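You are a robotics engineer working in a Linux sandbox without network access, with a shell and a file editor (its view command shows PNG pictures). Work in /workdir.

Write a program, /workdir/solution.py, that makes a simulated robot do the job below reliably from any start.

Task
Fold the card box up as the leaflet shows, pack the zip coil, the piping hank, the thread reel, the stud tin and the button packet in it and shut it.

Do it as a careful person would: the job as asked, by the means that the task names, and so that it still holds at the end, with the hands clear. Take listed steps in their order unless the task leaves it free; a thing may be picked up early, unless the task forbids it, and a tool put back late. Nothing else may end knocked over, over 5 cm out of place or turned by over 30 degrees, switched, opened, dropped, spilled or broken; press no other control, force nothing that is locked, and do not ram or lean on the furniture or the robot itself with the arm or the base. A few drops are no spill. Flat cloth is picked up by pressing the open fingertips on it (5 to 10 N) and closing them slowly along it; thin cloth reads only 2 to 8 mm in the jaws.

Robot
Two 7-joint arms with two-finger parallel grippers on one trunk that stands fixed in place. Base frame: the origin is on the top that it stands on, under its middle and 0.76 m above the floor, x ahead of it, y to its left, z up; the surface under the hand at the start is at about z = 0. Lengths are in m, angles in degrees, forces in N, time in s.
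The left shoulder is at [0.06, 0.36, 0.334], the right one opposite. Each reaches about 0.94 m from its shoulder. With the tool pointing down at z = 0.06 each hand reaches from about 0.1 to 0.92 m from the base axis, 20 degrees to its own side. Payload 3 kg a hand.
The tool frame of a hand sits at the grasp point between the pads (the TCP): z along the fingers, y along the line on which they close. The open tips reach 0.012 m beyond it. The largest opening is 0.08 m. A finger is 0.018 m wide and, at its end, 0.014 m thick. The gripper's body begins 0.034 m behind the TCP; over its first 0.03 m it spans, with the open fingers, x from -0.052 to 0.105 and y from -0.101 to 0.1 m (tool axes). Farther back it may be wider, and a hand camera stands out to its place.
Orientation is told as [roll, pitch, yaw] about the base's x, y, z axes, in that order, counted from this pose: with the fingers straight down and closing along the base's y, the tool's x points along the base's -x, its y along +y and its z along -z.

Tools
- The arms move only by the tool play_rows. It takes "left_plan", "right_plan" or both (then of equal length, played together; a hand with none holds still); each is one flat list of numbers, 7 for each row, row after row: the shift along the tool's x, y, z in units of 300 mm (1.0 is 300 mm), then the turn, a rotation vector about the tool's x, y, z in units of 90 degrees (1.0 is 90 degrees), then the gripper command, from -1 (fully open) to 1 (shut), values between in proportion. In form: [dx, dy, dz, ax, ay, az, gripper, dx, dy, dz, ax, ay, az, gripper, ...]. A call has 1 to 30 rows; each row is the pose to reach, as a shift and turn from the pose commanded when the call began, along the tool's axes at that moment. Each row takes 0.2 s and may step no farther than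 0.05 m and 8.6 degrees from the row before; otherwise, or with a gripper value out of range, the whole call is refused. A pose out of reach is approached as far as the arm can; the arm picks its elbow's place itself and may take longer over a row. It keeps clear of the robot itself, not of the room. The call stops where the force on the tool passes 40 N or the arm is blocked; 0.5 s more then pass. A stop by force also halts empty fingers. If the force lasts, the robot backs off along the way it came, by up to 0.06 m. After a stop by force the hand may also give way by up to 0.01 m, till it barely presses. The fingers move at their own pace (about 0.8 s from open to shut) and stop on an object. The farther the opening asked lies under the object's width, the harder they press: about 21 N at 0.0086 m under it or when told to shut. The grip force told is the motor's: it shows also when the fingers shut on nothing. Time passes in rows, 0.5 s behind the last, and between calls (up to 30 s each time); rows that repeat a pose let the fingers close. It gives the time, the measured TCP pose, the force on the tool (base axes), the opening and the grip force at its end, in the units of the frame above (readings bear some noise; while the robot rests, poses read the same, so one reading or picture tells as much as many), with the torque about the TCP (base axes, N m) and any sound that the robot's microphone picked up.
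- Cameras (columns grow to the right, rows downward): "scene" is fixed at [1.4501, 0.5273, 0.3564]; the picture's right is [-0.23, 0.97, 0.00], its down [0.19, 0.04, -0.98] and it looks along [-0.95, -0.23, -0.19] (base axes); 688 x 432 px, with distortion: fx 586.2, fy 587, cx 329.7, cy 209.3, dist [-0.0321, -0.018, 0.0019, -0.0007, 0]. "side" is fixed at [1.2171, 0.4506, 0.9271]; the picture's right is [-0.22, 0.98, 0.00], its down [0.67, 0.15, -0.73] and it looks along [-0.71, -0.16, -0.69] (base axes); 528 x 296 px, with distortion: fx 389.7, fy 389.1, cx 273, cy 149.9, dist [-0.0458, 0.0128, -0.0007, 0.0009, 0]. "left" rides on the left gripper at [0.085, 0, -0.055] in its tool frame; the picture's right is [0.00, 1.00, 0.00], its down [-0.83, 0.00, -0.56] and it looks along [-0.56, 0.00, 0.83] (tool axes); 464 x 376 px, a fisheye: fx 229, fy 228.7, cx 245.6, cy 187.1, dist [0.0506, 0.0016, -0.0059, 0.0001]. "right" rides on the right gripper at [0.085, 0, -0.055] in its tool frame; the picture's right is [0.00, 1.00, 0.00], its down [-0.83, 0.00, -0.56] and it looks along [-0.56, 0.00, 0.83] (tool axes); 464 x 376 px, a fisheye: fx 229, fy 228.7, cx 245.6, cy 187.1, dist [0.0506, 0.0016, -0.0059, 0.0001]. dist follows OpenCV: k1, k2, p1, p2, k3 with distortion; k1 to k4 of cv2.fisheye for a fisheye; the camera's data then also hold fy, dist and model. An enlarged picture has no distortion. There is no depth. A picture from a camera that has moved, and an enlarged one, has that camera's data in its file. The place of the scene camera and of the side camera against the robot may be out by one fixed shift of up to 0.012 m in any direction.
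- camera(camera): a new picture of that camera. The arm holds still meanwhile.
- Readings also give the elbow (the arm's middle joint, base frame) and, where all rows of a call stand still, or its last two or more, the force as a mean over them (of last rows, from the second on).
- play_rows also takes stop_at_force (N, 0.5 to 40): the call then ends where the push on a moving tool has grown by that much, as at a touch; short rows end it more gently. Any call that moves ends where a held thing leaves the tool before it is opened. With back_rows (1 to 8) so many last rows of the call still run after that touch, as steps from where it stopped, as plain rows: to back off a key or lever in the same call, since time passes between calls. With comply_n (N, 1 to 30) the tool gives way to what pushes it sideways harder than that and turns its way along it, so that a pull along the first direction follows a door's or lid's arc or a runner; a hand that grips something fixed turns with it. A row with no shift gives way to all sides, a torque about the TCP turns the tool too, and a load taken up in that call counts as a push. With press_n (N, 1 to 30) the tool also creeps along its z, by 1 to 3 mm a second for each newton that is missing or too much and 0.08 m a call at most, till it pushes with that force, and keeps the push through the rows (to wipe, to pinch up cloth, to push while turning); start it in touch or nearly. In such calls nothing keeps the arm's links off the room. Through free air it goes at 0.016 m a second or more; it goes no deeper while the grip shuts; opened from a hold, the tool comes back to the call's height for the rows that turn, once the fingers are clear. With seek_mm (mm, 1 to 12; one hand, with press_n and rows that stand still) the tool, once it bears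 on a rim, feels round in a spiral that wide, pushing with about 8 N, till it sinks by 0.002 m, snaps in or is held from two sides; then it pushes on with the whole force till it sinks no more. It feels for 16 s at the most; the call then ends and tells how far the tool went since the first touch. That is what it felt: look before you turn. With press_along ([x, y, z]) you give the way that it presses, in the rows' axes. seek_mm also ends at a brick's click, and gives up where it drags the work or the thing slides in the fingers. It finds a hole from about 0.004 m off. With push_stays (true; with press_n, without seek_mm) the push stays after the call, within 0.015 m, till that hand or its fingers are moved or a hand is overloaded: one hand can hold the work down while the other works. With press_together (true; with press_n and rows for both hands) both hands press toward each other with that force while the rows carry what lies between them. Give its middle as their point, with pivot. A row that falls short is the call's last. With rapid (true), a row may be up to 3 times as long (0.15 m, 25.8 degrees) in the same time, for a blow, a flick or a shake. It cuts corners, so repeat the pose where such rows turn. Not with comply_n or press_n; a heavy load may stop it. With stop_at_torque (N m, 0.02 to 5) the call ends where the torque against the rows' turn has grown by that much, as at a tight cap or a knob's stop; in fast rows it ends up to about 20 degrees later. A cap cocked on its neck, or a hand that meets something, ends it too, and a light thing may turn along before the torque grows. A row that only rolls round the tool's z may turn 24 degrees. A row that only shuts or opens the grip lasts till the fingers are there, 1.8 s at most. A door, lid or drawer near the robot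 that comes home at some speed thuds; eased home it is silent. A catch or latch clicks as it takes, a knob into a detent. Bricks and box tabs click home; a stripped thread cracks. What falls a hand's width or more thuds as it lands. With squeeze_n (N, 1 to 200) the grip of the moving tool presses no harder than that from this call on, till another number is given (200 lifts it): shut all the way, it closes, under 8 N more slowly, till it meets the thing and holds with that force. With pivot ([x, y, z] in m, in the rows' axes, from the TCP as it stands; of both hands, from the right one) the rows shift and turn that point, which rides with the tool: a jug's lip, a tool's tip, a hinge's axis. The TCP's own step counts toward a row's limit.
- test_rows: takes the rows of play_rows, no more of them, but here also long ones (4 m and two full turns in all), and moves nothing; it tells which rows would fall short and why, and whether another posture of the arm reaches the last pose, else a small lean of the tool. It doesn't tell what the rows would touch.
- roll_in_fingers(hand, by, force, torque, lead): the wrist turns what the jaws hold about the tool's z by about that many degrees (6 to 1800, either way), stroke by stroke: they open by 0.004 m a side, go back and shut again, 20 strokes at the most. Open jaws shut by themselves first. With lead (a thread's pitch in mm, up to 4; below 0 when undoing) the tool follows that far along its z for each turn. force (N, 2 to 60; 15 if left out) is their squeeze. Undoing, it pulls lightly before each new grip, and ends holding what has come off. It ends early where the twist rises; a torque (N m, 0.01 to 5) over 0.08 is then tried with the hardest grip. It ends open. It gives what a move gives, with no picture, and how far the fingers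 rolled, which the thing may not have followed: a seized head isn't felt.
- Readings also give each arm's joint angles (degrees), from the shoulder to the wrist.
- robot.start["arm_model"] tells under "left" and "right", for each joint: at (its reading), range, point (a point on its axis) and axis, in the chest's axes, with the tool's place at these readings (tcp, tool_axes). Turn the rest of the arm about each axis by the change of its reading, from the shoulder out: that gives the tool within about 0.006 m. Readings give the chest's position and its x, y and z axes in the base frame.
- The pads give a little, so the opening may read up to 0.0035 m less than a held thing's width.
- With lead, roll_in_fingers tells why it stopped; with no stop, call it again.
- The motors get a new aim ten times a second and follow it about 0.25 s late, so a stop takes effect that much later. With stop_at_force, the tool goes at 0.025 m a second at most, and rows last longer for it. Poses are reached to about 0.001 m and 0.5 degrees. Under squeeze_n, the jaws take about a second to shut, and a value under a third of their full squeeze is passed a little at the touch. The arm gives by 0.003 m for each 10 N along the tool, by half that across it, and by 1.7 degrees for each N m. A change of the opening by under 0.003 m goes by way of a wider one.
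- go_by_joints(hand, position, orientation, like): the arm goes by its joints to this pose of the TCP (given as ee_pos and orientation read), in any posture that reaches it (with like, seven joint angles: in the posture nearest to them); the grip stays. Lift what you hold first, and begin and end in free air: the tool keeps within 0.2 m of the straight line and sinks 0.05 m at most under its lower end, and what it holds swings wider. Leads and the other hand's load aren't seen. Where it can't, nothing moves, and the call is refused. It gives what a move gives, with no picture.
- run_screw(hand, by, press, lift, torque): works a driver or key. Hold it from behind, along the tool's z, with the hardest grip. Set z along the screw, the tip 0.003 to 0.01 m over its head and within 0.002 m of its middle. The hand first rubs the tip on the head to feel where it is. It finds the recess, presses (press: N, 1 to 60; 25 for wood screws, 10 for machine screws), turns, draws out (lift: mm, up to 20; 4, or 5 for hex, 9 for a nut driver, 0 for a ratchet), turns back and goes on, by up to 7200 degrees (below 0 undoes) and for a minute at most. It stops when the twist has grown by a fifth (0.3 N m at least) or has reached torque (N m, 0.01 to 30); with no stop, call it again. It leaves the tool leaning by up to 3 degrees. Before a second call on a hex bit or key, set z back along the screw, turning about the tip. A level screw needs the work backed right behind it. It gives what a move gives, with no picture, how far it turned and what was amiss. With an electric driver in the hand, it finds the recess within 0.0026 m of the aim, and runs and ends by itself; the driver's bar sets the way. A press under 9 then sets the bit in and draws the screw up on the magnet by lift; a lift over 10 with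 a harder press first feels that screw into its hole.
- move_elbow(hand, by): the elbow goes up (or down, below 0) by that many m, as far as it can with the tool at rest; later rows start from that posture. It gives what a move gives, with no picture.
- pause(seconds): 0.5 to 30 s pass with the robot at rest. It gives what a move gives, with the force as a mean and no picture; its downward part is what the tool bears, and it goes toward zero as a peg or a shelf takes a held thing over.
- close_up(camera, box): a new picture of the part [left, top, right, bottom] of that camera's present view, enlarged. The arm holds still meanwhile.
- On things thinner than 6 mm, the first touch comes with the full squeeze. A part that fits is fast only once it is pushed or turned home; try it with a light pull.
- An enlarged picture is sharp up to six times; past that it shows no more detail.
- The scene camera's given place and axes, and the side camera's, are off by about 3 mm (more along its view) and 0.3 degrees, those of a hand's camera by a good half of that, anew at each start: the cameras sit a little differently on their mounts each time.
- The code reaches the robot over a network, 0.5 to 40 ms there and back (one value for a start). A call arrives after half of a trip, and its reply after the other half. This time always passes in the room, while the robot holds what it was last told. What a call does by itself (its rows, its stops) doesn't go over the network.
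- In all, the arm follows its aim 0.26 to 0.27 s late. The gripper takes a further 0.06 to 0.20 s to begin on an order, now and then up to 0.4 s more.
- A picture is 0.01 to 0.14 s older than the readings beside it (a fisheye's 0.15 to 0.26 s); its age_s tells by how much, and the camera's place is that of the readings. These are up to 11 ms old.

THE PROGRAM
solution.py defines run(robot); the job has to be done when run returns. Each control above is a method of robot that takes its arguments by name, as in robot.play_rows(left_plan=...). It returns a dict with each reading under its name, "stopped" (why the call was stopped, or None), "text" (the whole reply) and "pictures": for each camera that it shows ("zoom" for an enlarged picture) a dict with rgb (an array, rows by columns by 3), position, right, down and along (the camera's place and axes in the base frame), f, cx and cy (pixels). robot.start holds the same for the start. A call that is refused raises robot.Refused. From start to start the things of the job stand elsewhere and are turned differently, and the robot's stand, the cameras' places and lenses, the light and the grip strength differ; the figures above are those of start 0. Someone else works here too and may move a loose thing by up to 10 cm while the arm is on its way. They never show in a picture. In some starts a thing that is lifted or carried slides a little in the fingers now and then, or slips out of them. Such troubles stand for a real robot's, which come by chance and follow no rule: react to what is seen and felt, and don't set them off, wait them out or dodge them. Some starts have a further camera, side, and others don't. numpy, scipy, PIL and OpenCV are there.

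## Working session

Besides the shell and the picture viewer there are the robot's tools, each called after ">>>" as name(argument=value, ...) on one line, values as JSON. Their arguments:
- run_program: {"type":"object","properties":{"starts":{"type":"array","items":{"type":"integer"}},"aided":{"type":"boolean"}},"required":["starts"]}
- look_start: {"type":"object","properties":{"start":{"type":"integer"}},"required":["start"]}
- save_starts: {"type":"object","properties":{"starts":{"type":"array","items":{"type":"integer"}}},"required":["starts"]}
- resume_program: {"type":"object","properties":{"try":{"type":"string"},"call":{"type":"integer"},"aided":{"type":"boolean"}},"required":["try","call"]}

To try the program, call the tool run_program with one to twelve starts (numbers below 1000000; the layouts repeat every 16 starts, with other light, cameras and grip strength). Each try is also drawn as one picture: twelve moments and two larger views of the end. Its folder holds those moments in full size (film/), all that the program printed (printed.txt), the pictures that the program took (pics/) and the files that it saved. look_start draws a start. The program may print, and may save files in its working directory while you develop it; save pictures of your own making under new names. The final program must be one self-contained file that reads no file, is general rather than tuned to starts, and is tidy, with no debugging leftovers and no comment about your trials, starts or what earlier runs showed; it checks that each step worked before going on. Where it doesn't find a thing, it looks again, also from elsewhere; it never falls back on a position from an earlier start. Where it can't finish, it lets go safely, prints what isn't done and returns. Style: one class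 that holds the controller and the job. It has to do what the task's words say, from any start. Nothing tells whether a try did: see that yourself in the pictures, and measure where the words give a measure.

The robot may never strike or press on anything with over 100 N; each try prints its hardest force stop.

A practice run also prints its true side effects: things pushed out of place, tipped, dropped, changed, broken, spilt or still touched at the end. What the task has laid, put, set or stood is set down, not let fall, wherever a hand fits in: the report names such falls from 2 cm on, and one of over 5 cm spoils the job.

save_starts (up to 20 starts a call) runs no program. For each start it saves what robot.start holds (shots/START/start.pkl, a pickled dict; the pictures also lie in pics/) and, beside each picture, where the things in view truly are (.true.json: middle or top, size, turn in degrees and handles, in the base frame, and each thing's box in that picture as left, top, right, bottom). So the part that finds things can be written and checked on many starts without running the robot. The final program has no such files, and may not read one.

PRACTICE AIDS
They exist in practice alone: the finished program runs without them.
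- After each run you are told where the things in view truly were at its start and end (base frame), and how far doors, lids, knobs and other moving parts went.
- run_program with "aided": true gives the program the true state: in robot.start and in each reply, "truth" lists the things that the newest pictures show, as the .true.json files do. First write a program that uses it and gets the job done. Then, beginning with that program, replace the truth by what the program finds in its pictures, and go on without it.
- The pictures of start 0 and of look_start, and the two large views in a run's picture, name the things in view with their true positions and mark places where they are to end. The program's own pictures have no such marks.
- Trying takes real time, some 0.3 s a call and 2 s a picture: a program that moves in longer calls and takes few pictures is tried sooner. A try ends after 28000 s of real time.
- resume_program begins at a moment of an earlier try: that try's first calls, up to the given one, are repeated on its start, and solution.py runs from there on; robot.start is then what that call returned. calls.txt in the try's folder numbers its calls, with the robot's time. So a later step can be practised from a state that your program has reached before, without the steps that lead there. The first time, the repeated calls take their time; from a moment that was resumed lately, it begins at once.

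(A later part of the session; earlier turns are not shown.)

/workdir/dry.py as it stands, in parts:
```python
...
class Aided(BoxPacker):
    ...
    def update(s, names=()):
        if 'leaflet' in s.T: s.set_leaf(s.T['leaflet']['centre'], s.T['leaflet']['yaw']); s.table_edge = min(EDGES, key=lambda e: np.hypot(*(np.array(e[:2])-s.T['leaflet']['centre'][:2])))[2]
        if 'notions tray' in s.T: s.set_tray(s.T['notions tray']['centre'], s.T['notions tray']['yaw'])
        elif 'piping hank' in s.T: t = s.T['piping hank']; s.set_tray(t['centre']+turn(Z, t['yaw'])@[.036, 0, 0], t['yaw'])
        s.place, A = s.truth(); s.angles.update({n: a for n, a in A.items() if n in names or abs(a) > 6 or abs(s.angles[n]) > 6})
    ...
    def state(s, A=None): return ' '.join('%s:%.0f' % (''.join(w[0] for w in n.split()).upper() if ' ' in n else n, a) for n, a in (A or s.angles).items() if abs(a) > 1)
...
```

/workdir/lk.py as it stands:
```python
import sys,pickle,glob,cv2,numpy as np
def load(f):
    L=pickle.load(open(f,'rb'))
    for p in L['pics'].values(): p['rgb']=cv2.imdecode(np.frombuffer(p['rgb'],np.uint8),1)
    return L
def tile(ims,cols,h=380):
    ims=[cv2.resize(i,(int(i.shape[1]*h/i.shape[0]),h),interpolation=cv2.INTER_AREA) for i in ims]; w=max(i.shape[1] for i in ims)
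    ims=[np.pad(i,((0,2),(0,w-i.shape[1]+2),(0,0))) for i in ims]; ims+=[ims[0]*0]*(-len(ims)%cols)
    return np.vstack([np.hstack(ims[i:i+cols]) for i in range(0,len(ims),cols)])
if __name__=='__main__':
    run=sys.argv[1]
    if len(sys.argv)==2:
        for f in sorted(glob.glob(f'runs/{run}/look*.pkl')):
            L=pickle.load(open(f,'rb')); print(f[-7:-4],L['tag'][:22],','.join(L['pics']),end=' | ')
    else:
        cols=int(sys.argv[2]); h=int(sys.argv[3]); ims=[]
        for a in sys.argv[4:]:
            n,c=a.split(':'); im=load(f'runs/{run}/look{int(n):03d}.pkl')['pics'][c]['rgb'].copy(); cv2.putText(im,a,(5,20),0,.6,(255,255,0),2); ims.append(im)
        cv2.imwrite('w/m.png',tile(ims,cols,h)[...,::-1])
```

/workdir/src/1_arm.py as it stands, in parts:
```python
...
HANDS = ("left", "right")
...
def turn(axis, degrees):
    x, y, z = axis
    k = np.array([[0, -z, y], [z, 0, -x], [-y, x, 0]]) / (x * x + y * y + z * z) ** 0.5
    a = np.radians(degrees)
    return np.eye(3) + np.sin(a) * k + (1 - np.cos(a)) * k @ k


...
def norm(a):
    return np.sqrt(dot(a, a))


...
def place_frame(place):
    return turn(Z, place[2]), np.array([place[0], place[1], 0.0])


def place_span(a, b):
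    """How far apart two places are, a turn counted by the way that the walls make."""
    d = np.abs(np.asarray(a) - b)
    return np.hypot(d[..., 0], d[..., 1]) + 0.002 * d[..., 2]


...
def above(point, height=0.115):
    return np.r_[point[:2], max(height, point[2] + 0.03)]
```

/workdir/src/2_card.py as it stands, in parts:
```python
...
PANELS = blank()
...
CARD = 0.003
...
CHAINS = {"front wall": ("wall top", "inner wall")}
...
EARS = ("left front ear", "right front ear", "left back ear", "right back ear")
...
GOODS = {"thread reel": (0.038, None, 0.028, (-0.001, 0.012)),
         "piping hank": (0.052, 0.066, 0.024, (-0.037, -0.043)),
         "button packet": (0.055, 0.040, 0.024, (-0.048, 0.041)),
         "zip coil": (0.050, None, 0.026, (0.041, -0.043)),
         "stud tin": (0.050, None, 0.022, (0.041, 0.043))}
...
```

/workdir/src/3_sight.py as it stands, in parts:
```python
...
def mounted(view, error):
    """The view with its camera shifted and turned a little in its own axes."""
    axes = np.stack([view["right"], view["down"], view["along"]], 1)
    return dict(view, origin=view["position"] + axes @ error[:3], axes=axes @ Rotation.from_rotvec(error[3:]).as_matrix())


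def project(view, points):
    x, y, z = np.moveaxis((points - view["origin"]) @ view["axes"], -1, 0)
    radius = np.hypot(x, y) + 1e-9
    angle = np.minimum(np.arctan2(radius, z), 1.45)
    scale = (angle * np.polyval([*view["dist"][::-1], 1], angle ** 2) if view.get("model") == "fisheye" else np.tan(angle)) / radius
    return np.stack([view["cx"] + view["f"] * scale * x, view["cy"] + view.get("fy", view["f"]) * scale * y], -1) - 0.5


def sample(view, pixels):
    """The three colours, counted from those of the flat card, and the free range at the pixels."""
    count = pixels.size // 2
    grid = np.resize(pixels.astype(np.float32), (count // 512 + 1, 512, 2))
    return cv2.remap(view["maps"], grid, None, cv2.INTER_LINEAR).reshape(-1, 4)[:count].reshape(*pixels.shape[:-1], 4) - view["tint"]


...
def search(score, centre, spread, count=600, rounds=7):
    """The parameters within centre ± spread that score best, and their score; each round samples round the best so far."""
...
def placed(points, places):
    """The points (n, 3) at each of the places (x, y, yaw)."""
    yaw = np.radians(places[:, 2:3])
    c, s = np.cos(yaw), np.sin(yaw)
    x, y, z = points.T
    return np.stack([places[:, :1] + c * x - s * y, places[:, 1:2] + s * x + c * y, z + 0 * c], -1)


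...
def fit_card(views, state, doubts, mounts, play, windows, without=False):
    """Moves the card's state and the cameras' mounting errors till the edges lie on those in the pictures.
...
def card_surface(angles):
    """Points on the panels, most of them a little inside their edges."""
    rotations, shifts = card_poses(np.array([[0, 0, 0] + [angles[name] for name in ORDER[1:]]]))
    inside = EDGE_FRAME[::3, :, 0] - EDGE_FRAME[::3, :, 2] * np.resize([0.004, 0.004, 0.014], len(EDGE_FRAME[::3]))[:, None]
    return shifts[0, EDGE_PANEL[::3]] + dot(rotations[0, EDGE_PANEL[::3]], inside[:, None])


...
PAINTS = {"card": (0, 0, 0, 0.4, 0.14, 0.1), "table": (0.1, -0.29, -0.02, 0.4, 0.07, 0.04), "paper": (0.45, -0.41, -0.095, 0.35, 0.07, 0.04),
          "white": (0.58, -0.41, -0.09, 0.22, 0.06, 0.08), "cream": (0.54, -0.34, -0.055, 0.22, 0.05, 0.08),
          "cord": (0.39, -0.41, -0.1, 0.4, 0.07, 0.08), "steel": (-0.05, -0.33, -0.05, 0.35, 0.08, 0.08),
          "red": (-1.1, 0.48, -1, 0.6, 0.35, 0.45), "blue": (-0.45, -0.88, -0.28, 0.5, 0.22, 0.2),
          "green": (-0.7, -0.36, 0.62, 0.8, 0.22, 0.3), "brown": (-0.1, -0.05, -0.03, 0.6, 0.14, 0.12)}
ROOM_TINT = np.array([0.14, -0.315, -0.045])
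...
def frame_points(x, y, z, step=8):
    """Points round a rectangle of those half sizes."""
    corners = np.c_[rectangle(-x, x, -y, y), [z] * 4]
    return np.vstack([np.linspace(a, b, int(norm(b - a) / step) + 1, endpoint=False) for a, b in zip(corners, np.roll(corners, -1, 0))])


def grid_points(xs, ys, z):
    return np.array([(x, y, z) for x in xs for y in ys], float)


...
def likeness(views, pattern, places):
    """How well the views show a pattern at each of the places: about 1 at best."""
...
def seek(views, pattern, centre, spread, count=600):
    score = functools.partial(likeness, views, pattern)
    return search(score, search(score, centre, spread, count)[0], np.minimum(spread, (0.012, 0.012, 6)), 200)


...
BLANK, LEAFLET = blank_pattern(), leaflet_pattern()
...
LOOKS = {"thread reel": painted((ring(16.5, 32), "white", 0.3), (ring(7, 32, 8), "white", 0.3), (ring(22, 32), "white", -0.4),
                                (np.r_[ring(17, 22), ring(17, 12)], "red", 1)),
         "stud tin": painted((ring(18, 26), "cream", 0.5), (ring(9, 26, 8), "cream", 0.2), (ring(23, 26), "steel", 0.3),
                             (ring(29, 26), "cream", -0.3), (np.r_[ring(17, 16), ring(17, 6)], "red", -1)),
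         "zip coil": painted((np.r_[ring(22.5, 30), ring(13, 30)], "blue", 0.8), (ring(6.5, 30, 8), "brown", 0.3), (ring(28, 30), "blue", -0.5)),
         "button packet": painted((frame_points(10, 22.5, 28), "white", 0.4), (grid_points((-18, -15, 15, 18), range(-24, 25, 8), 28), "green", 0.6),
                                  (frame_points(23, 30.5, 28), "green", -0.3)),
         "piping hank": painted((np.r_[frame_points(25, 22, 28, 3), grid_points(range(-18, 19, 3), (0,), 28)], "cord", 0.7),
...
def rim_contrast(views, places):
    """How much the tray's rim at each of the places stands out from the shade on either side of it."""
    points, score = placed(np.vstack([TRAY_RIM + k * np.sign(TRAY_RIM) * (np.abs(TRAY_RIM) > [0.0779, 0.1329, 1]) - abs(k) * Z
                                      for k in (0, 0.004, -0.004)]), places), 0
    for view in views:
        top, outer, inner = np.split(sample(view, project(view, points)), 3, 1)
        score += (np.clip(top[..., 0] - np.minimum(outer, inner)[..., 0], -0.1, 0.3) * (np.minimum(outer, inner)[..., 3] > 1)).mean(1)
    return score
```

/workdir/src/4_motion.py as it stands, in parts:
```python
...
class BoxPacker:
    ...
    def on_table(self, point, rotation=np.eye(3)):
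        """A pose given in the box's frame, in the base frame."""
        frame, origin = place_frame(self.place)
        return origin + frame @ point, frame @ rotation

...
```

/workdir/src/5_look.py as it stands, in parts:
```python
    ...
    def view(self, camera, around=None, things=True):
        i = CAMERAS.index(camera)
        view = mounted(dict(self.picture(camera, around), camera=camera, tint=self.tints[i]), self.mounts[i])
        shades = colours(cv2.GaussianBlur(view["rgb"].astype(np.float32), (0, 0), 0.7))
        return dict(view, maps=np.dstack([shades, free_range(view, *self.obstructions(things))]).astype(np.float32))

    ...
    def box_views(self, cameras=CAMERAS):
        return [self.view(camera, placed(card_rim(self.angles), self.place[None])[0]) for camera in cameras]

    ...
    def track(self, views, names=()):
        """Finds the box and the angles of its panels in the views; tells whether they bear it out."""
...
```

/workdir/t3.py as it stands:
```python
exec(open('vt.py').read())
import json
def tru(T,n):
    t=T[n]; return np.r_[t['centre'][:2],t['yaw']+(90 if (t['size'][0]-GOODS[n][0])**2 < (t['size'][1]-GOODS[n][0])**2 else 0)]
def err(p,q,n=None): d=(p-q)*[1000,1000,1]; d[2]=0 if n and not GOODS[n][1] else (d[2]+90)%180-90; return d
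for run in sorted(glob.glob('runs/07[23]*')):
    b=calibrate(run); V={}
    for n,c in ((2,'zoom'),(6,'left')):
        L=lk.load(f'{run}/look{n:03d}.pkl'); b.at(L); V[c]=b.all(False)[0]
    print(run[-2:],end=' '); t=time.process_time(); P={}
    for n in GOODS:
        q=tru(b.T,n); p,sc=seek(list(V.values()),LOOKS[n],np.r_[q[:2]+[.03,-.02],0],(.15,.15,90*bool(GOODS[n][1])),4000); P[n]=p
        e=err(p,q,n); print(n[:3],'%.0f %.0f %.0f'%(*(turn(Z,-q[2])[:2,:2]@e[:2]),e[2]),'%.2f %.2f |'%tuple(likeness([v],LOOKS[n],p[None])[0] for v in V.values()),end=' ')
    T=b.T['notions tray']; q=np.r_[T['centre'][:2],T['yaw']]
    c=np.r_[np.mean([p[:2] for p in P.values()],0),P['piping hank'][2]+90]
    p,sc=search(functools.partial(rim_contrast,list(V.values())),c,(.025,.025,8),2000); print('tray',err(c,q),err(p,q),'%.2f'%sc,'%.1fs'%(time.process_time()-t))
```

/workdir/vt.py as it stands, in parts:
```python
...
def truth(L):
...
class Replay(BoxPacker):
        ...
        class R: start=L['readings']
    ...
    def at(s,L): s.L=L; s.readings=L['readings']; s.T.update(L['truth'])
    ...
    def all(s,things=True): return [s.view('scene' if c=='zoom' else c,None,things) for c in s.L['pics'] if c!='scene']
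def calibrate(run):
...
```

```bash
cd /workdir && python3 - <<'E'
s=open('src/3_sight.py').read()
s=s.replace('"green": (-0.7, -0.36, 0.62, 0.8, 0.22, 0.3)','"green": (-0.6, -0.38, 0.55, 0.8, 0.22, 0.3)')
s=s.replace('''        score += (np.clip(top[..., 0] - np.minimum(outer, inner)[..., 0], -0.1, 0.3) * (np.minimum(outer, inner)[..., 3] > 1)).mean(1)''','''        score += (np.clip(top[..., 0] - np.maximum(outer, inner)[..., 0], -0.1, 0.2) + np.clip(top - outer, 0, 0.2)[..., 0] / 2).mean(1)''')
open('src/3_sight.py','w').write(s)
E
timeout 500 python3 t3.py | sed 's/.*tray/tray/' | paste - - 
cat > t4.py <<'E'
exec(open('t3.py').read().split('for run')[0])
ims=[]
for run in sorted(glob.glob('runs/073*')):
    b=calibrate(run)
    for f in sorted(glob.glob(run+'/look*.pkl'))[40:]:
        L=lk.load(f); b.at(L); tag=L['tag']
        if tag.startswith('pick'): names=[tag[5:]]
        elif tag=='packed': names=list(GOODS)
        else: continue
        V=[v for v in b.all(False) if v['camera']!='scene']; print(run[-2:],tag[:9],end=': ')
        for n in names:
            q=tru(b.T,n); p,sc=seek(V,LOOKS[n],np.r_[q[:2]+[.01,-.005],0],(.03,.03,90*bool(GOODS[n][1])),1000); e=err(p,q,n)
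            print('%.0f %.0f %.0f'%(*(turn(Z,-q[2])[:2,:2]@e[:2]),e[2]),'(%.2f)'%sc,end=' ')
        print('|',end=' ')
        if run[-2:] in('32','44'): ims.append(V[0]['rgb'])
    print()
cv2.imwrite('w/m.png',lk.tile(ims,4,376)[...,::-1])
E
timeout 500 python3 t4.py
```

```text
tray [ 5.8 -4.4 -0.4] [ 3.9 -1.4 -0.3] 0.11 2.1s	tray [-5.2  2.5  0.3] [1.4 0.5 0.1] 0.18 2.0s
tray [ 6.  -2.6  0.8] [-0.   0.3  0.5] 0.10 1.9s	tray [-6.7  1.3 -0.1] [-1.  -1.7  0.1] 0.16 2.9s
tray [ 6.4 -3.9 -0.5] [-0.3 -0.9 -0.4] 0.14 1.4s	tray [-6.4  1.3 -0.9] [ 0.7 -1.2 -0. ] 0.19 1.8s
tray [-7.2 -0.6  0. ] [-0.4  1.  -0.1] 0.26 2.5s	tray [ 6.8 -2.6 -1.8] [ 0.8  1.8 -0.5] 0.12 2.5s
tray [ 5.4 -4.5 -0.4] [-11.6   0.1   0.2] 0.10 2.0s	tray [ 7.3 -2.3 -0.1] [2.8 1.2 0.1] 0.21 2.0s
tray [ 4.  -6.5  0.1] [3.4 4.9 0.1] 0.26 1.7s	tray [6.  3.6 0.3] [-0.2  3.5  0. ] 0.20 2.1s
tray [ 7.3 -4.1  0.6] [ 6.5 21.7 -0.2] 0.17 2.7s	tray [-6.   2.1  0.4] [-0.7 -0.8  0.3] 0.13 2.1s
tray [ 6.3 -4.3 -0.8] [ 0.5 -1.   0.2] 0.14 2.8s	tray [ 6.8 -3.  -0.4] [ 1.9  0.3 -0.4] 0.22 1.4s
tray [-7.2  3.5 -0.1] [-0.1  1.7 -0.2] 0.18 5.7s	tray [-6.4 -2.3 -0.1] [ 1.4 -1.1  0.9] 0.17 1.4s
tray [ 5.6 -2.2 -0.5] [ 0.7 -8.  -0.5] 0.13 1.7s	tray [ 7.7 -2.1  1.3] [ 1.6 11.2 -0.1] 0.19 1.7s
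tray [5.1 4.2 0.9] [-0.1  1.1  0.6] 0.18 2.0s	tray [7.6 3.  0.2] [ 4.9 -2.6 -0. ] 0.17 2.1s
tray [-7.  -0.4 -0.4] [-0.2  2.2  0. ] 0.24 2.3s	tray [ 5.  -0.3  0.9] [ 1.3 -1.5  0.3] 0.14 1.9s
32 pick thre: -0 -1 0 (0.80) | 32 pick stud: -2 1 0 (0.68) | 32 pick butt: -1 0 -1 (0.82) | 32 pick zip : -2 0 0 (1.03) | 32 pick pipi: 1 2 0 (0.99) | 32 packed: 0 -0 0 (0.60) -0 1 0 (0.93) -1 -0 0 (0.65) -0 -1 0 (0.93) -2 3 0 (0.44) | 
33 pick thre: 1 -1 0 (0.78) | 33 pick butt: -1 -1 1 (0.71) | 33 pick pipi: -1 -2 -0 (1.00) | 33 pick stud: -1 -1 0 (0.86) | 33 pick zip : 1 -0 0 (1.00) | 33 packed: -2 -0 0 (0.40) -0 -0 0 (0.93) -1 -0 -0 (0.59) -1 0 0 (0.84) 2 -2 0 (0.30) | 
34 pick thre: 0 -0 0 (0.83) | 34 pick butt: 0 -0 -1 (0.73) | 34 pick stud: 2 -0 0 (0.79) | 34 pick pipi: 0 1 -0 (0.98) | 34 pick zip : 0 -1 0 (1.03) | 34 packed: -1 -1 0 (0.62) -1 -1 0 (0.93) -0 -1 -0 (0.67) 0 -1 0 (0.87) 1 -1 0 (0.37) | 
36 pick thre: 2 -0 0 (0.73) | 36 pick stud: 1 2 0 (0.49) | 36 pick butt: 3 -1 -0 (0.75) | 36 pick zip : -1 0 0 (1.04) | 36 pick pipi: 0 2 -0 (1.00) | 36 pick pipi: 0 2 -0 (0.96) | 36 pick pipi: 0 1 0 (0.95) | 36 pick pipi: 0 1 1 (0.99) | 
37 pick thre: -0 0 0 (0.88) | 37 pick butt: -3 -0 0 (0.65) | 37 pick pipi: -1 -1 -1 (0.96) | 37 pick stud: -3 -1 0 (0.85) | 37 pick zip : 0 0 0 (0.97) | 37 pick zip : -1 1 0 (0.99) | 37 packed: -1 1 0 (0.68) -0 2 -1 (0.99) -0 1 0 (0.77) 0 -0 0 (1.02) -31 -51 0 (0.19) | 

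40 pick thre: -0 0 0 (0.73) | 40 pick butt: 1 -0 1 (0.70) | 40 pick pipi: -1 1 0 (1.01) | 40 pick stud: 2 0 0 (0.83) | 40 pick zip : -0 -1 0 (0.98) | 40 packed: -1 -2 0 (0.49) 0 -4 -1 (0.97) -0 -2 -0 (0.62) 1 -2 0 (0.82) 1 -0 0 (0.51) | 
42 pick thre: -1 -0 0 (0.74) | 42 pick stud: 1 0 0 (0.75) | 42 pick butt: -1 -0 -0 (0.72) | 42 pick zip : -1 0 0 (1.02) | 42 pick pipi: 0 1 -0 (0.98) | 42 packed: -1 -0 0 (0.56) -0 1 0 (0.93) -1 0 -1 (0.59) -0 -0 0 (0.92) -2 2 0 (0.39) | 
44 pick thre: 1 -1 0 (0.83) | 44 pick butt: -0 -1 2 (0.42) | 44 pick stud: 1 -0 0 (0.82) | 44 pick pipi: 3 3 0 (0.93) | 44 pick zip : -2 1 0 (1.03) | 44 packed: -1 -0 0 (0.60) 1 -1 -0 (1.04) -1 1 -0 (0.85) -1 1 0 (0.95) -0 2 0 (0.60) | 
45 pick thre: -0 1 0 (0.85) | 45 pick stud: 3 3 0 (0.86) | 45 pick butt: 1 0 0 (0.74) | 45 pick zip : -2 0 0 (1.00) | 45 pick pipi: 1 4 -0 (0.99) | 45 packed: 1 1 0 (0.65) 2 2 1 (1.02) 1 1 -1 (0.75) -1 1 0 (1.01) 0 4 0 (0.69) | 

47 pick thre: 0 1 0 (0.73) | 47 pick butt: 1 -1 -1 (0.76) | 47 pick pipi: 1 0 0 (0.95) | 47 pick stud: 3 -1 0 (0.80) | 47 pick zip : 1 -1 0 (1.02) | 47 packed: 1 -2 0 (0.67) 1 -1 -0 (0.95) 2 -1 -0 (0.76) 2 -1 0 (1.00) 1 -1 0 (0.61) | 
```

View /workdir/w/m.png

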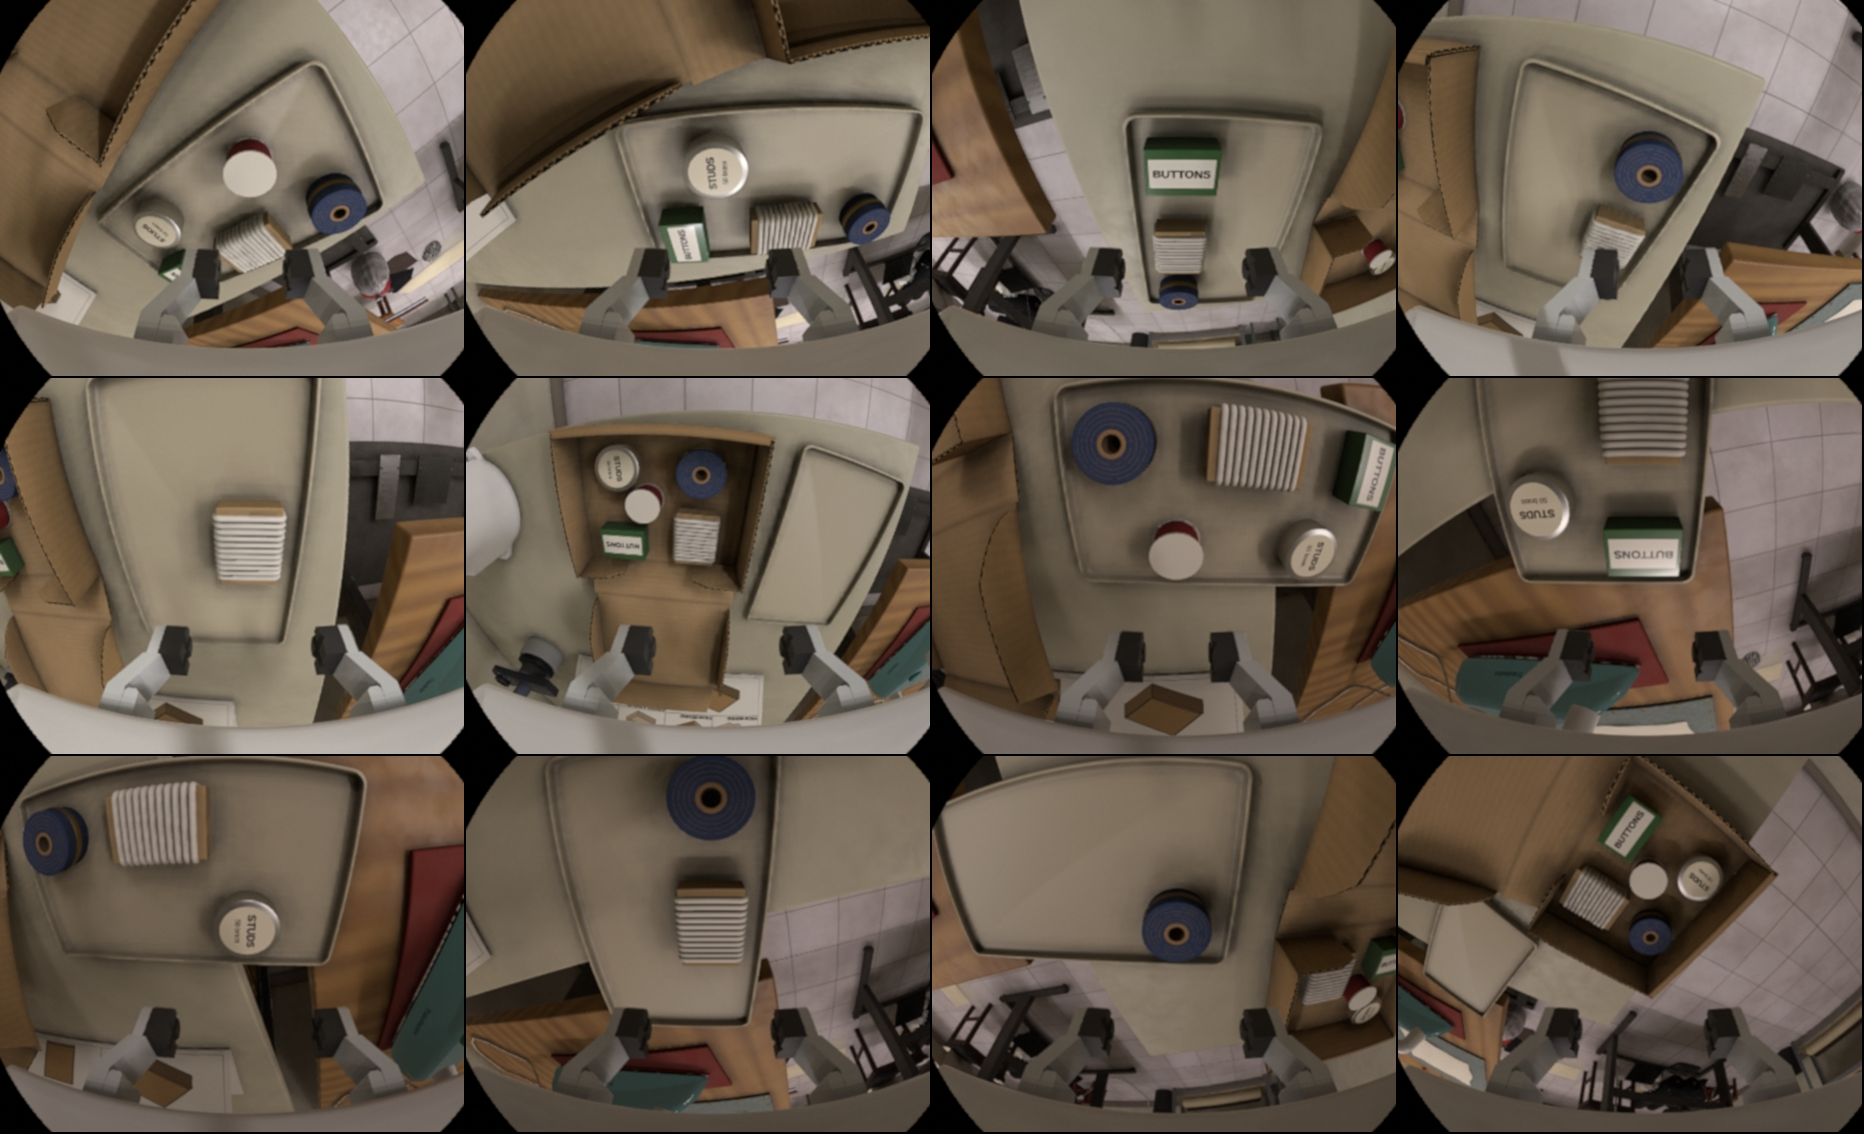

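```bash
cd /workdir && python3 - <<'E'
s=open('src/3_sight.py').read()
s=s.replace('''        score += (np.clip(top[..., 0] - np.maximum(outer, inner)[..., 0], -0.1, 0.2) + np.clip(top - outer, 0, 0.2)[..., 0] / 2).mean(1)''','''        score += (np.clip(top - outer, 0, 0.3) + np.clip(top - inner, 0, 0.3))[..., 0].mean(1)''')
s=s.replace('"cream": (0.54, -0.34, -0.055, 0.22, 0.05, 0.08)','"cream": (0.54, -0.325, -0.05, 0.22, 0.055, 0.08)')
open('src/3_sight.py','w').write(s)
s=open('t3.py').read()
s=s.replace("(.025,.025,8),2000","(.02,.02,2.5),4000")
open('t3.py','w').write(s)
E
timeout 500 python3 t3.py | sed 's/.*stu/stu/' | paste - - &
cat > t5.py <<'E'
exec(open('vt.py').read())
import json
for i in range(16):
    st=pickle.load(open(f'shots/{i}/start.pkl','rb')); T={}
    for f in glob.glob(f'shots/{i}/pics/*.true.json'): T.update({t['name']:t for t in json.load(open(f))['things']})
    b=Replay(dict(readings=st)); b.picture=lambda c,a:st['pictures'][c]; t0=time.process_time()
    v=b.view('scene'); v['tint'][:3]=np.median(v['maps'][...,:3],(0,1))-ROOM_TINT
    p,sc=seek([v],BLANK,(.3,.2,0),(.25,.3,180),8000); t=T['card box']
    print(i,'blank',(p-[*t['centre'][:2],t['yaw']-90])*[1000,1000,1],'%.2f'%sc,end=' ')
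    p,sc=seek([v],LEAFLET,(.35,0,180),(.25,.25,70),6000); t=T.get('leaflet')
    print('leaf',(p-[*(t['centre']-turn(Z,t['yaw'])@Y*.0965)[:2],t['yaw']%360])*[1000,1000,1] if t else p,'%.2f'%sc,end=' ')
    for n in ('zip coil','button packet'):
        p,sc=seek([v],LOOKS[n],(.5,.2,0),(.25,.35,90*bool(GOODS[n][1])),8000); print(n,(p[:2]-T[n]['centre'][:2])*1000 if n in T else p,'%.2f'%sc,end=' ')
    print('%.1fs'%(time.process_time()-t0))
E
timeout 500 python3 t5.py > w/t5.txt; wait; cat w/t5.txt
```

```text
stu -1 2 0 0.66 0.62 | tray [ 6.1 -4.6 -0.4] [ 3.8 -1.  -0.3] 0.57 2.0s	stu 0 -1 0 0.86 0.69 | tray [-5.2  2.5  0.3] [1.1 0.2 0.1] 0.63 1.5s
stu 0 1 0 0.81 0.65 | tray [ 6.  -2.6  0.8] [1.3 0.6 0.5] 0.55 1.8s	stu -2 -2 0 0.84 0.68 | tray [-6.7  1.3 -0.1] [-0.8 -1.   0.4] 0.62 1.3s
stu 0 2 0 0.85 0.80 | tray [ 6.4 -3.9 -0.5] [-0.5 -1.1 -0.4] 0.67 1.7s	stu -2 -2 0 0.87 0.30 | tray [-6.4  1.4 -0.9] [ 0.2 -1.2 -0.3] 0.67 1.5s
stu -1 0 0 0.79 0.66 | tray [-7.2 -0.6  0. ] [-1.   1.  -0.2] 0.69 1.3s	stu -0 1 0 0.83 0.66 | tray [ 6.7 -2.6 -1.8] [ 0.8  1.3 -0.5] 0.57 1.3s
stu 3 2 0 0.84 0.52 | tray [ 5.4 -4.5 -0.4] [-10.4  -0.1   0.3] 0.48 1.3s	stu -1 1 0 0.82 0.66 | tray [ 7.3 -2.3 -0.1] [2.5 1.2 0.1] 0.65 1.4s
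stu -0 2 0 0.88 0.74 | tray [ 4.  -6.5  0.1] [ 0.7 -0.7 -0.1] 0.75 1.9s	stu 1 -1 0 0.82 0.51 | tray [6.  3.6 0.3] [-0.5  3.6 -0.1] 0.62 1.2s
stu -1 1 0 0.81 0.66 | tray [ 7.2 -4.1  0.6] [ 2.6 -0.1 -0.1] 0.64 1.8s	stu -1 -2 0 0.89 0.77 | tray [-6.   2.1  0.4] [-0.4 -0.7  0.2] 0.58 2.3s
stu 0 1 0 0.84 0.75 | tray [ 6.3 -4.3 -0.8] [ 0.8 -1.1  0. ] 0.59 1.7s	stu 1 1 0 0.74 0.67 | tray [ 6.8 -3.  -0.4] [ 1.5  0.1 -0.4] 0.68 1.9s
stu -3 1 0 0.81 0.67 | tray [-7.3  3.5 -0.1] [-0.2  1.6 -0.1] 0.57 1.9s	stu -2 -2 0 0.86 0.58 | tray [-6.4 -2.4 -0.1] [ 0.4 -1.   0.1] 0.62 1.8s
stu 0 1 0 0.87 0.69 | tray [ 5.5 -2.2 -0.5] [-0.5  1.3 -0.5] 0.58 1.8s	stu 0 2 0 0.81 0.73 | tray [ 7.6 -2.1  1.3] [2.6 3.6 0.2] 0.61 2.0s
stu 2 0 0 0.83 0.67 | tray [5.1 4.2 0.9] [-0.1  0.5  0.5] 0.55 1.7s	stu 0 1 0 0.75 0.63 | tray [7.6 3.  0.2] [1.4 2.3 0.3] 0.58 1.7s
stu -1 0 0 0.82 0.56 | tray [-7.  -0.4 -0.4] [-0.2  2.  -0.1] 0.69 1.7s	stu 4 -0 0 0.79 0.52 | tray [ 5.  -0.3  0.9] [ 0.6 -1.5  0.2] 0.54 1.8s
0 blank [-12.  -33.6  61.5] 0.18 leaf [-28.3  -6.6  -1. ] 0.52 zip coil [-10.9   5.5] 0.53 button packet [21.2  8.6] 0.40 2.1s
1 blank [-2.2 -4.  -0.8] 0.32 leaf [-7.2 -7.9  0.2] 0.67 zip coil [ 2.5 -2.3] 0.68 button packet [  17.6 -489.2] 0.40 1.6s
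2 blank [-6.1  6.9 -0.3] 0.33 leaf [-19.6   0.5  -0.2] 0.45 zip coil [-7.2  7.1] 0.87 button packet [-10.    4.6] 0.73 1.1s
3 blank [10.1 -7.2  0. ] 0.34 leaf [  7.9 -12.6  -0.7] 0.54 zip coil [ 9.1 -3.7] 0.62 button packet [  45.1 -335.2] 0.41 1.0s
4 blank [-6.4  0.7 -0.1] 0.48 leaf [-14.   -6.7  -0.5] 0.65 zip coil [-0.6  3.4] 0.80 button packet [-219.  -300.1] 0.41 1.4s
5 blank [-12.9  -5.3   1.1] 0.27 leaf [-116.4  -15.3   43.6] 0.37 zip coil [-12.7  -5.6] 0.74 button packet [-12.3  -4.5] 0.75 1.1s
6 blank [-2.3 10.5 -0.1] 0.21 leaf [-13.7  -1.7  -1.5] 0.57 zip coil [-4.7 10. ] 0.74 button packet [  38.7 -272.8] 0.40 1.6s
7 blank [6.  2.2 0. ] 0.33 leaf [2.8 0.5 0.6] 0.41 zip coil [6.1 3.2] 0.79 button packet [4.1 2.2] 0.64 1.3s
8 blank [-12.1  -2.5  -1.8] 0.32 leaf [-14.5 -11.6   0.2] 0.63 zip coil [-3.9 -0.7] 0.81 button packet [-218.9 -308.4] 0.41 1.7s
9 blank [-115.9  -77.2 -153.2] 0.22 leaf [-13.4 -10.5  -0.1] 0.41 zip coil [0.2 1.2] 0.86 button packet [23.8 11.5] 0.42 1.2s
10 blank [-11.3  -9.3  -0.3] 0.24 leaf [-15.3 -23.5  -1.5] 0.53 zip coil [-5.7 -4.8] 0.54 button packet [14.3 11.7] 0.42 1.0s
11 blank [  5.8 -13.2  -0.1] 0.35 leaf [ -2.2 -20.5  -0.8] 0.50 zip coil [  1.2 -11.7] 0.76 button packet [27.  18.9] 0.45 1.0s
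12 blank [ 24.  -25.3  38. ] 0.20 leaf [ -0.2 -11.5   0.7] 0.54 zip coil [ 4.9 -7.7] 0.68 button packet [ 3.4 -7.4] 0.64 1.0s
13 blank [ 2.9 -2.2  0.1] 0.40 leaf [-0.4 -7.4 -0.6] 0.49 zip coil [ 0.8 -4. ] 0.77 button packet [-136.  -181.8] 0.40 1.0s
14 blank [-13.6  -3.6   0.9] 0.30 leaf [-21.6 -10.2  -0.7] 0.46 zip coil [-11.2   2.8] 0.64 button packet [-13.2   2. ] 0.68 1.0s
15 blank [ -64.3 -151.8 -131.8] 0.20 leaf [-11.2 -11.3  -2. ] 0.47 zip coil [-2.9  1.1] 0.69 button packet [-5.3 -1.6] 0.69 1.1s
```

```bash
cd /workdir && python3 - <<'E'
s=open('src/3_sight.py').read()
s=s.replace('''    score = functools.partial(likeness, views, pattern)
    return search(score, search(score, centre, spread, count)[0], np.minimum(spread, (0.012, 0.012, 6)), 200)
''','''    """The place within centre ± spread where a pattern shows best, and how well; a wide range of yaws is tried in sectors."""
    score, sectors = functools.partial(likeness, views, pattern), int(spread[2] // 20) + 1
    found = [search(score, centre + Z * spread[2] * ((2 * i + 1) / sectors - 1), spread / np.array([1, 1, sectors]), count, 5)
             for i in range(sectors)]
    return search(score, max(found, key=lambda f: f[1])[0], np.minimum(spread, (0.012, 0.012, 6)), 200)
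''')
s=s.replace('''(frame_points(23, 30.5, 28), "green", -0.3)),''','''(frame_points(23, 30.5, 28), "green", -0.3), (frame_points(26, 33, 28), "white", -0.35)),''')
open('src/3_sight.py','w').write(s)
s=open('t5.py').read()
s=s.replace("180),8000","180),1000").replace("70),6000","70),2000").replace("[1])),8000","[1])),4000")
open('t5.py','w').write(s)
E
timeout 500 python3 t5.py
```

```text
0 blank [-13.1   2.4   0.8] 0.20 leaf [-28.2  -6.6  -0.9] 0.52 zip coil [-11.3   5.4] 0.53 button packet [-11.2   4.7] 0.40 2.0s
1 blank [-4.1 -4.6 -0.4] 0.32 leaf [-7.2 -7.9  0.3] 0.67 zip coil [ 2.4 -2.3] 0.68 button packet [ 0.  -3.7] 0.65 2.0s
2 blank [-5.9  7.  -0.3] 0.33 leaf [-19.6   0.5  -0.2] 0.45 zip coil [-7.2  7.1] 0.87 button packet [-10.1   4.5] 0.73 1.9s
3 blank [ 6.2 -5.9 -0.9] 0.34 leaf [  8.  -12.5  -0.7] 0.54 zip coil [ 9.1 -3.7] 0.62 button packet [ 6.2 -5.2] 0.61 2.3s
4 blank [-6.4  0.7 -0.2] 0.48 leaf [-14.   -6.6  -0.5] 0.65 zip coil [-0.5  3.4] 0.80 button packet [-3.8  1.2] 0.62 2.1s
5 blank [-13.3  -5.4   1.1] 0.27 leaf [-34.4  -7.8   0.7] 0.38 zip coil [-12.8  -5.6] 0.74 button packet [-11.2  -4.4] 0.73 1.9s
6 blank [-2.3 10.4 -0.2] 0.21 leaf [-13.6  -1.7  -1.5] 0.57 zip coil [-4.5 10. ] 0.74 button packet [-5.6  8.6] 0.61 2.2s
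7 blank [ 5.9  2.2 -0. ] 0.33 leaf [2.8 0.6 0.7] 0.41 zip coil [5.9 3.2] 0.79 button packet [4.2 2.2] 0.63 2.0s
8 blank [-6.3 -6.  -1.4] 0.32 leaf [-14.7 -11.6   0.3] 0.63 zip coil [-3.8 -0.6] 0.81 button packet [-4.1 -3.8] 0.69 1.8s
9 blank [ 0.5 -0.8 -0.1] 0.27 leaf [-13.3 -10.4  -0.1] 0.41 zip coil [0.3 1.2] 0.86 button packet [-1.5 -0.9] 0.62 2.1s
10 blank [-8.1 -4.9 -0.5] 0.24 leaf [-15.1 -23.2  -1.5] 0.53 zip coil [-5.7 -4.6] 0.54 button packet [14.2 11.7] 0.37 1.8s
11 blank [  5.8 -13.2  -0.1] 0.35 leaf [ -2.4 -20.9  -0.8] 0.50 zip coil [  1.2 -11.7] 0.76 button packet [21.1 21.5] 0.43 1.7s
12 blank [ 1.4 -9.4  0.1] 0.27 leaf [ -0.3 -11.5   0.8] 0.54 zip coil [ 5.1 -7.7] 0.68 button packet [ 3.4 -7.3] 0.64 1.8s
13 blank [ 3.  -2.2  0.1] 0.40 leaf [-0.5 -7.5 -0.7] 0.49 zip coil [ 0.8 -4. ] 0.77 button packet [-1.9 -3. ] 0.68 2.1s
14 blank [-13.6  -3.5   0.9] 0.30 leaf [  48.4 -106.3   37.6] 0.46 zip coil [-11.3   2.7] 0.64 button packet [-13.1   2.1] 0.67 1.9s
15 blank [-2.5  0.5  0. ] 0.30 leaf [-11.2 -11.3  -2. ] 0.47 zip coil [-2.9  1.1] 0.69 button packet [-5.6 -1.7] 0.68 1.9s
```

```bash
cd /workdir && python3 - <<'E'
s=open('src/5_look.py').read()
s+='''
    def measure(self, names=(), cameras=CAMERAS):
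        """Finds the box anew after the named panels were worked on. Where a doubt is left, a free hand looks from above."""
        names = [*names, *(name for name in EARS if PANELS[name][0] in names and not self.angles["front wall"] > 20)]
        names += ["lid"] * ("back wall" in names) + [name for wall in CHAINS if wall in names for name in CHAINS[wall]]
        found = self.track(self.box_views(cameras), names)
        for attempt in range(3):
            if found and (self.busy or attempt or not self.unseen):
                return
            if self.busy:
                raise InterruptedError("the box is out of sight")
            if attempt:
                self.place = search(functools.partial(overlap, [self.view("scene")], card_surface(self.angles)), self.place, (0.25, 0.25, 90), 6000)[0]
            self.hover(HANDS, self.on_table(-0.05 * X)[0], 0.24 + 0.04 * attempt)
            found = self.track(self.box_views(), names) or found
        if not found:
            raise RuntimeError("the box was lost from sight")

    def confirm_place(self):
        """Whether the box still lies as it did when the arms were planned."""
        place, angles = self.place, dict(self.angles)
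        self.measure()
        return place_span(place, self.place) < 0.006 and all(abs(angles[name] - self.angles[name]) < 15 for name in angles)

    def learn_tint(self, view):
        points = placed(grid_points(np.linspace(-0.05, 0.05, 9), np.linspace(-0.06, 0.06, 9), CARD), self.place[None])[0]
        values = sample(view, project(view, points))
        shown = values[:, 3] > norm(points - view["origin"])
        view["tint"][:3] += np.median(values[shown, :3], 0) if shown.sum() > 8 else 0

    def find_leaflet(self, views):
        place, score = seek(views, LEAFLET, (0.35, 0, 180), (0.25, 0.25, 70), 2000)
        frame, origin = place_frame(place)
        self.leaflet = frame @ turn(X, 60), origin, np.array([-0.21, 0, -0.004]), np.array([0.21, 0.305, 0.004])
        self.leaflet_foot = frame, origin, np.array([-0.21, 0, -1]), np.array([0.21, 0.19, 1])
        return score > 0.2

    def find_blank(self):
        """Finds blank, leaflet and table's edge, and learns from the blank's known outline how the cameras sit."""
        scene, views = self.view("scene"), []
        scene["tint"][:3] = np.median(scene["maps"][..., :3], (0, 1)) - ROOM_TINT
        self.place = seek([scene], BLANK, (0.3, 0.2, 0), (0.25, 0.3, 180), 1500)[0]
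        self.learn_tint(scene)
        self.find_leaflet([scene])
        for hand, yaws in (("left", (-30, 0, 30)), ("left", range(90, 271, 30)), ("right", range(0, 360, 30))):
            self.hover((hand,), self.on_table(-0.05 * X)[0], 0.27, yaws)
            views += self.box_views((hand, "scene"))
            self.learn_tint(views[-2])
            if hand == "left":
                self.place = seek(views[::2], BLANK, self.place, (0.1, 0.1, 180), 300)[0]
                self.find_leaflet([scene, *views[::2]])
        doubts = np.r_[0.02, 0.02, 5, np.full(len(ORDER) - 1, 0.01)]
        state, self.mounts, covariance, (seen, borne) = fit_card(views, np.r_[self.place, 0 * doubts[3:]], doubts, 0 * self.mounts, MOUNT_PLAY,
                                                                 (0.012, 0.012, 0.008, 0.005, 0.003, 0.002, 0.0015, 0.0015))
        self.place, self.mount_play = state[:3], 4 * covariance[len(state):, len(state):]
        self.quality = borne / max(seen, 1), seen, borne
        edge, score = seek(views[:4:2], TABLE_EDGE, (0.35, self.place[1] + 0.3, 0), (0, 0.25, 0))
        self.table_edge = edge[1] if score > 0.2 else np.inf
        return borne > 0.4 * seen and self.find_leaflet([mounted(scene, self.mounts[0]), *views[::2]])

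    def find_thing(self, name, views, centre, spread):
        """A thing's place if the views show it within that distance of the centre, else None."""
        place, score = seek(views, LOOKS[name], np.r_[centre[:2], 0], (spread, spread, 90 * bool(GOODS[name][1])), 300 + int(2e5 * spread ** 2))
        self.score = score
        return place if score > 0.35 else None

    def find_goods(self, names):
        """Looks down on the tray and finds the named things; tells whether all of them were there."""
        for height in (0.22, 0.16, 0.3):
            self.hover(("left",), self.tray[1], height)
            around = placed(TRAY_RIM, np.array([[*self.tray[1][:2], yaw] for yaw in (0, 60, 120)])).reshape(-1, 3) * [1, 1, 3]
            views = [self.view(camera, around, False) for camera in ("left", "scene")]
            found = {name: self.find_thing(name, views, self.tray[1], 0.2) for name in names}
            self.goods.update({name: place for name, place in found.items() if place is not None})
            if all(place is not None for place in found.values()):
                return views
        raise RuntimeError("not all of the things to pack were found")

    def set_tray(self, place):
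        self.tray = *place_frame(place), np.array([-0.08, -0.135, -0.05]), np.array([0.08, 0.135, 0.033])

    def survey(self):
        for _ in range(3):
            if self.find_blank():
                break
        else:
            raise RuntimeError("the blank and the leaflet weren't found")
        self.set_tray(seek([self.view("scene")], LOOKS["zip coil"], (0.5, 0.2, 0), (0.3, 0.4, 0), 12000)[0])
        views = self.find_goods(GOODS)
        middle = np.r_[np.mean(list(self.goods.values()), 0)[:2], self.goods["piping hank"][2] + 90]
        self.set_tray(search(functools.partial(rim_contrast, views), middle, (0.02, 0.02, 3), 5000)[0])
'''
open('src/5_look.py','w').write(s)
E
cat > t6.py <<'E'
exec(open('t3.py').read().split('for run')[0])
EDGE=[.448,.49,.45,.44,.44,.437,.50,.442,.44,.44,.435,.525,.43,.485,.447,.45]
class S(Replay):
    def hover(s,*a): s.k+=1; s.at(s.Ls[s.k]); return 'left'
    def picture(s,c,around):
        if c=='scene' and around is None: s.readings=s.Ls[0]['readings'] if s.k==1 else s.L['readings']; return s.Ls[0]['pics']['scene'] if 'scene' in s.Ls[0]['pics'] and s.k==1 else s.Ls[5]['pics']['scene']
        if c=='scene' and s.k==5: return s.Ls[1]['pics']['zoom']
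        return super().picture(c,around)
for run in sorted(glob.glob('runs/07[23]*'))[int(sys.argv[1])::2]:
    Ls=[lk.load(f'{run}/look{n:03d}.pkl') for n in range(1,7)]; b=S(Ls[0]); b.Ls=Ls; b.k=1
    for L in Ls: b.at(L)
    t0=time.process_time(); i=int(run.split('start')[1])
    try: b.survey()
    except Exception as e: print(i,repr(e)); continue
    place,A=truth(Ls[2]); t=b.T.get('leaflet'); yaw=lambda R:np.degrees(np.arctan2(R[1,0],R[0,0])); T=b.T['notions tray']
    print(i,'box',(b.place-place)*[1000,1000,1],'%.2f'%b.quality[0],'edge %.0f'%((b.table_edge-EDGE[i%16])*1000),'leaf',np.r_[turn(Z,-t['yaw'])[:2]@(b.leaflet[1]-t['centre'])*1000,(yaw(b.leaflet[0])-t['yaw']+180)%360-180] if t else '','tray',err(np.r_[b.tray[1][:2],yaw(b.tray[0])],np.r_[T['centre'][:2],T['yaw']]),'goods %.1f'%max(norm(err(b.goods[n],tru(b.T,n),n)[:2]) for n in GOODS),'%.0fs'%(time.process_time()-t0))
E
(timeout 550 python3 t6.py 0 > w/a.txt 2>&1 &  timeout 550 python3 t6.py 1 > w/b.txt 2>&1; wait); cat w/a.txt w/b.txt
```

```text
16 box [-1.6  0.3 -0.2] 0.55 edge -14 leaf [  8.1 -93.6  -0.4] tray [ 1.  -0.3 -0.4] goods 2.7 16s
18 box [-0.7 -0.7  0.2] 0.59 edge inf leaf [  7.3 -91.   -0.4] tray [1.4 0.5 0.6] goods 1.5 17s
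20 box [-0.4 -0.7  0.1] 0.54 edge -10 leaf [  0.2 -94.5  -0. ] tray [-0.5 -1.1 -0.4] goods 2.1 16s
23 box [-1.2  0.5 -0. ] 0.53 edge -4 leaf [  8.7 -90.5   0.6] tray [-1.1  1.1 -0.2] goods 1.5 16s
25 IndexError('list index out of range')
27 box [-0.4 -1.1 -0. ] 0.63 edge inf leaf [  5.  -90.   -0.2] tray [ 0.7 -0.7 -0.1] goods 2.4 18s
32 box [-0.   0.  -0.1] 0.49 edge -13 leaf [ -0.2 -92.4   0.6] tray [ 3.2 -0.1 -0.1] goods 3.0 17s
34 box [-0.1 -1.3  0. ] 0.58 edge inf leaf [  7.9 -89.6  -0.2] tray [ 0.8 -1.1  0.1] goods 2.5 19s
37 box [-0.2  0.6 -0.1] 0.59 edge 1 leaf [  0.6 -93.1  -0.1] tray [-0.1  0.8 -0. ] goods 2.4 18s
40 box [-0.2  0.3 -0.1] 0.64 edge inf leaf [  3.5 -90.4   0.3] tray [-0.2  1.2 -0.5] goods 1.1 18s
44 box [ 0.1  0.4 -0.2] 0.56 edge inf leaf [ -0.1 -89.3   0.6] tray [-0.1  0.5  0.5] goods 2.2 16s
46 box [-0.6  0.6 -0.1] 0.67 edge inf leaf [ -6.9 -92.6  -1.1] tray [-0.2  2.2 -0. ] goods 1.8 15s
17 box [-0.8 -0.6 -0.1] 0.64 edge -6 leaf [  0.4 -94.   -0.1] tray [1.5 0.1 0.1] goods 2.1 16s
19 IndexError('list index out of range')
21 box [-1.4 -0.6 -0.2] 0.59 edge -7 leaf [  0.7 -95.3  -0.8] tray [ 0.3 -1.1 -0.3] goods 3.9 17s
24 box [ 0.1 -0.2  0.1] 0.63 edge inf leaf  tray [ 0.7  1.3 -0.5] goods 1.9 18s
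26 box [-0.3 -0.7  0.1] 0.63 edge inf leaf [ -1.6 -92.5   1. ] tray [2.6 1.3 0.1] goods 1.6 19s
29 IndexError('list index out of range')
33 box [-0.9 -1.1  0. ] 0.59 edge -11 leaf [ -0.  -94.6   0. ] tray [-0.6 -0.9  0.1] goods 3.3 19s
36 box [ 0.4 -0.4  0.1] 0.47 edge -5 leaf [ -3.1 -91.9   0.7] tray [ 1.5  0.1 -0.3] goods 2.1 20s
39 IndexError('list index out of range')
42 box [-0.2  0.2 -0. ] 0.62 edge inf leaf [ -3.3 -90.5   1.1] tray [3.  1.7 0. ] goods 2.3 21s
45 box [-0.7  1.   0. ] 0.61 edge -1 leaf [ -6.4 -90.7  -0.5] tray [1.3 2.5 0.3] goods 4.9 17s
47 box [-1.4 -0.4 -0.2] 0.65 edge inf leaf  tray [ 0.5 -1.5  0.3] goods 6.1 16s
```

```bash
cd /workdir && cat > t7.py <<'E'
exec(open('t6.py').read().split('for run in sorted')[0])
_seek=seek
def seek(v,p,*a):
    r=_seek(v,p,*a)
    if p is TABLE_EDGE:
        ims.extend(x['rgb'] for x in v)
        ys=np.arange(.38,.56,.01); print('edge',r[0][1].round(3)*1000,'%.2f'%r[1],(100*likeness(v,p,np.c_[ys*0+.35,ys,ys*0])).round())
    elif p is not BLANK: print('%.2f'%r[1],end=' ')
    return r
ims=[]
for run in ['072_start25','072_start19','072_start29','073_start39']:
    Ls=[lk.load(f'runs/{run}/look{n:03d}.pkl') for n in range(1,7)]; b=S(Ls[0]); b.Ls=Ls; b.k=1
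    try: b.survey()
    except Exception as e: print(run,b.k,b.quality,EDGE[int(run[-2:])%16])
cv2.imwrite('w/m.png',lk.tile(ims,4,376)[...,::-1])
E
timeout 500 python3 t7.py
```

```text
0.36 0.27 0.24 edge 429.0 0.16 [-14. -15. -10. -10.   2.  15.  -3. -18. -20. -20. -21. -22. -22. -22. -21. -21. -21. -21. -21.]
0.13 0.36 0.24 072_start25 6 (np.float64(0.6683512983650997), np.float64(870.0), np.float64(581.4656295776367)) 0.44
0.56 0.36 0.32 edge 432.0 0.16 [-12. -13.  -9.  -6.   1.  14.   1. -15. -20. -21. -21. -21. -21. -21. -21. -21. -21. -21. -21.]
0.18 0.58 0.33 072_start19 6 (np.float64(0.5139888479436188), np.float64(994.0), np.float64(510.90491485595703)) 0.44
0.42 0.29 0.14 edge 490.0 0.57 [-12. -36. -48. -18.   0.   0.   2.   1.  -1.  -0.  26.  56.  24.  -2.  -5.  -5.  -6.  -7.  -7.]
0.17 0.43 0.12 072_start29 6 (np.float64(0.6155186750757413), np.float64(1016.0), np.float64(625.3669738769531)) 0.485
0.54 0.33 0.26 edge 434.0 0.09 [-14. -19. -22. -18.  -9.   6.   0. -15. -20. -20. -21. -21. -21. -21. -21. -21. -20. -20. -20.]
0.17 0.60 0.19 073_start39 6 (np.float64(0.5032018202673607), np.float64(1006.0), np.float64(506.22103118896484)) 0.442
```

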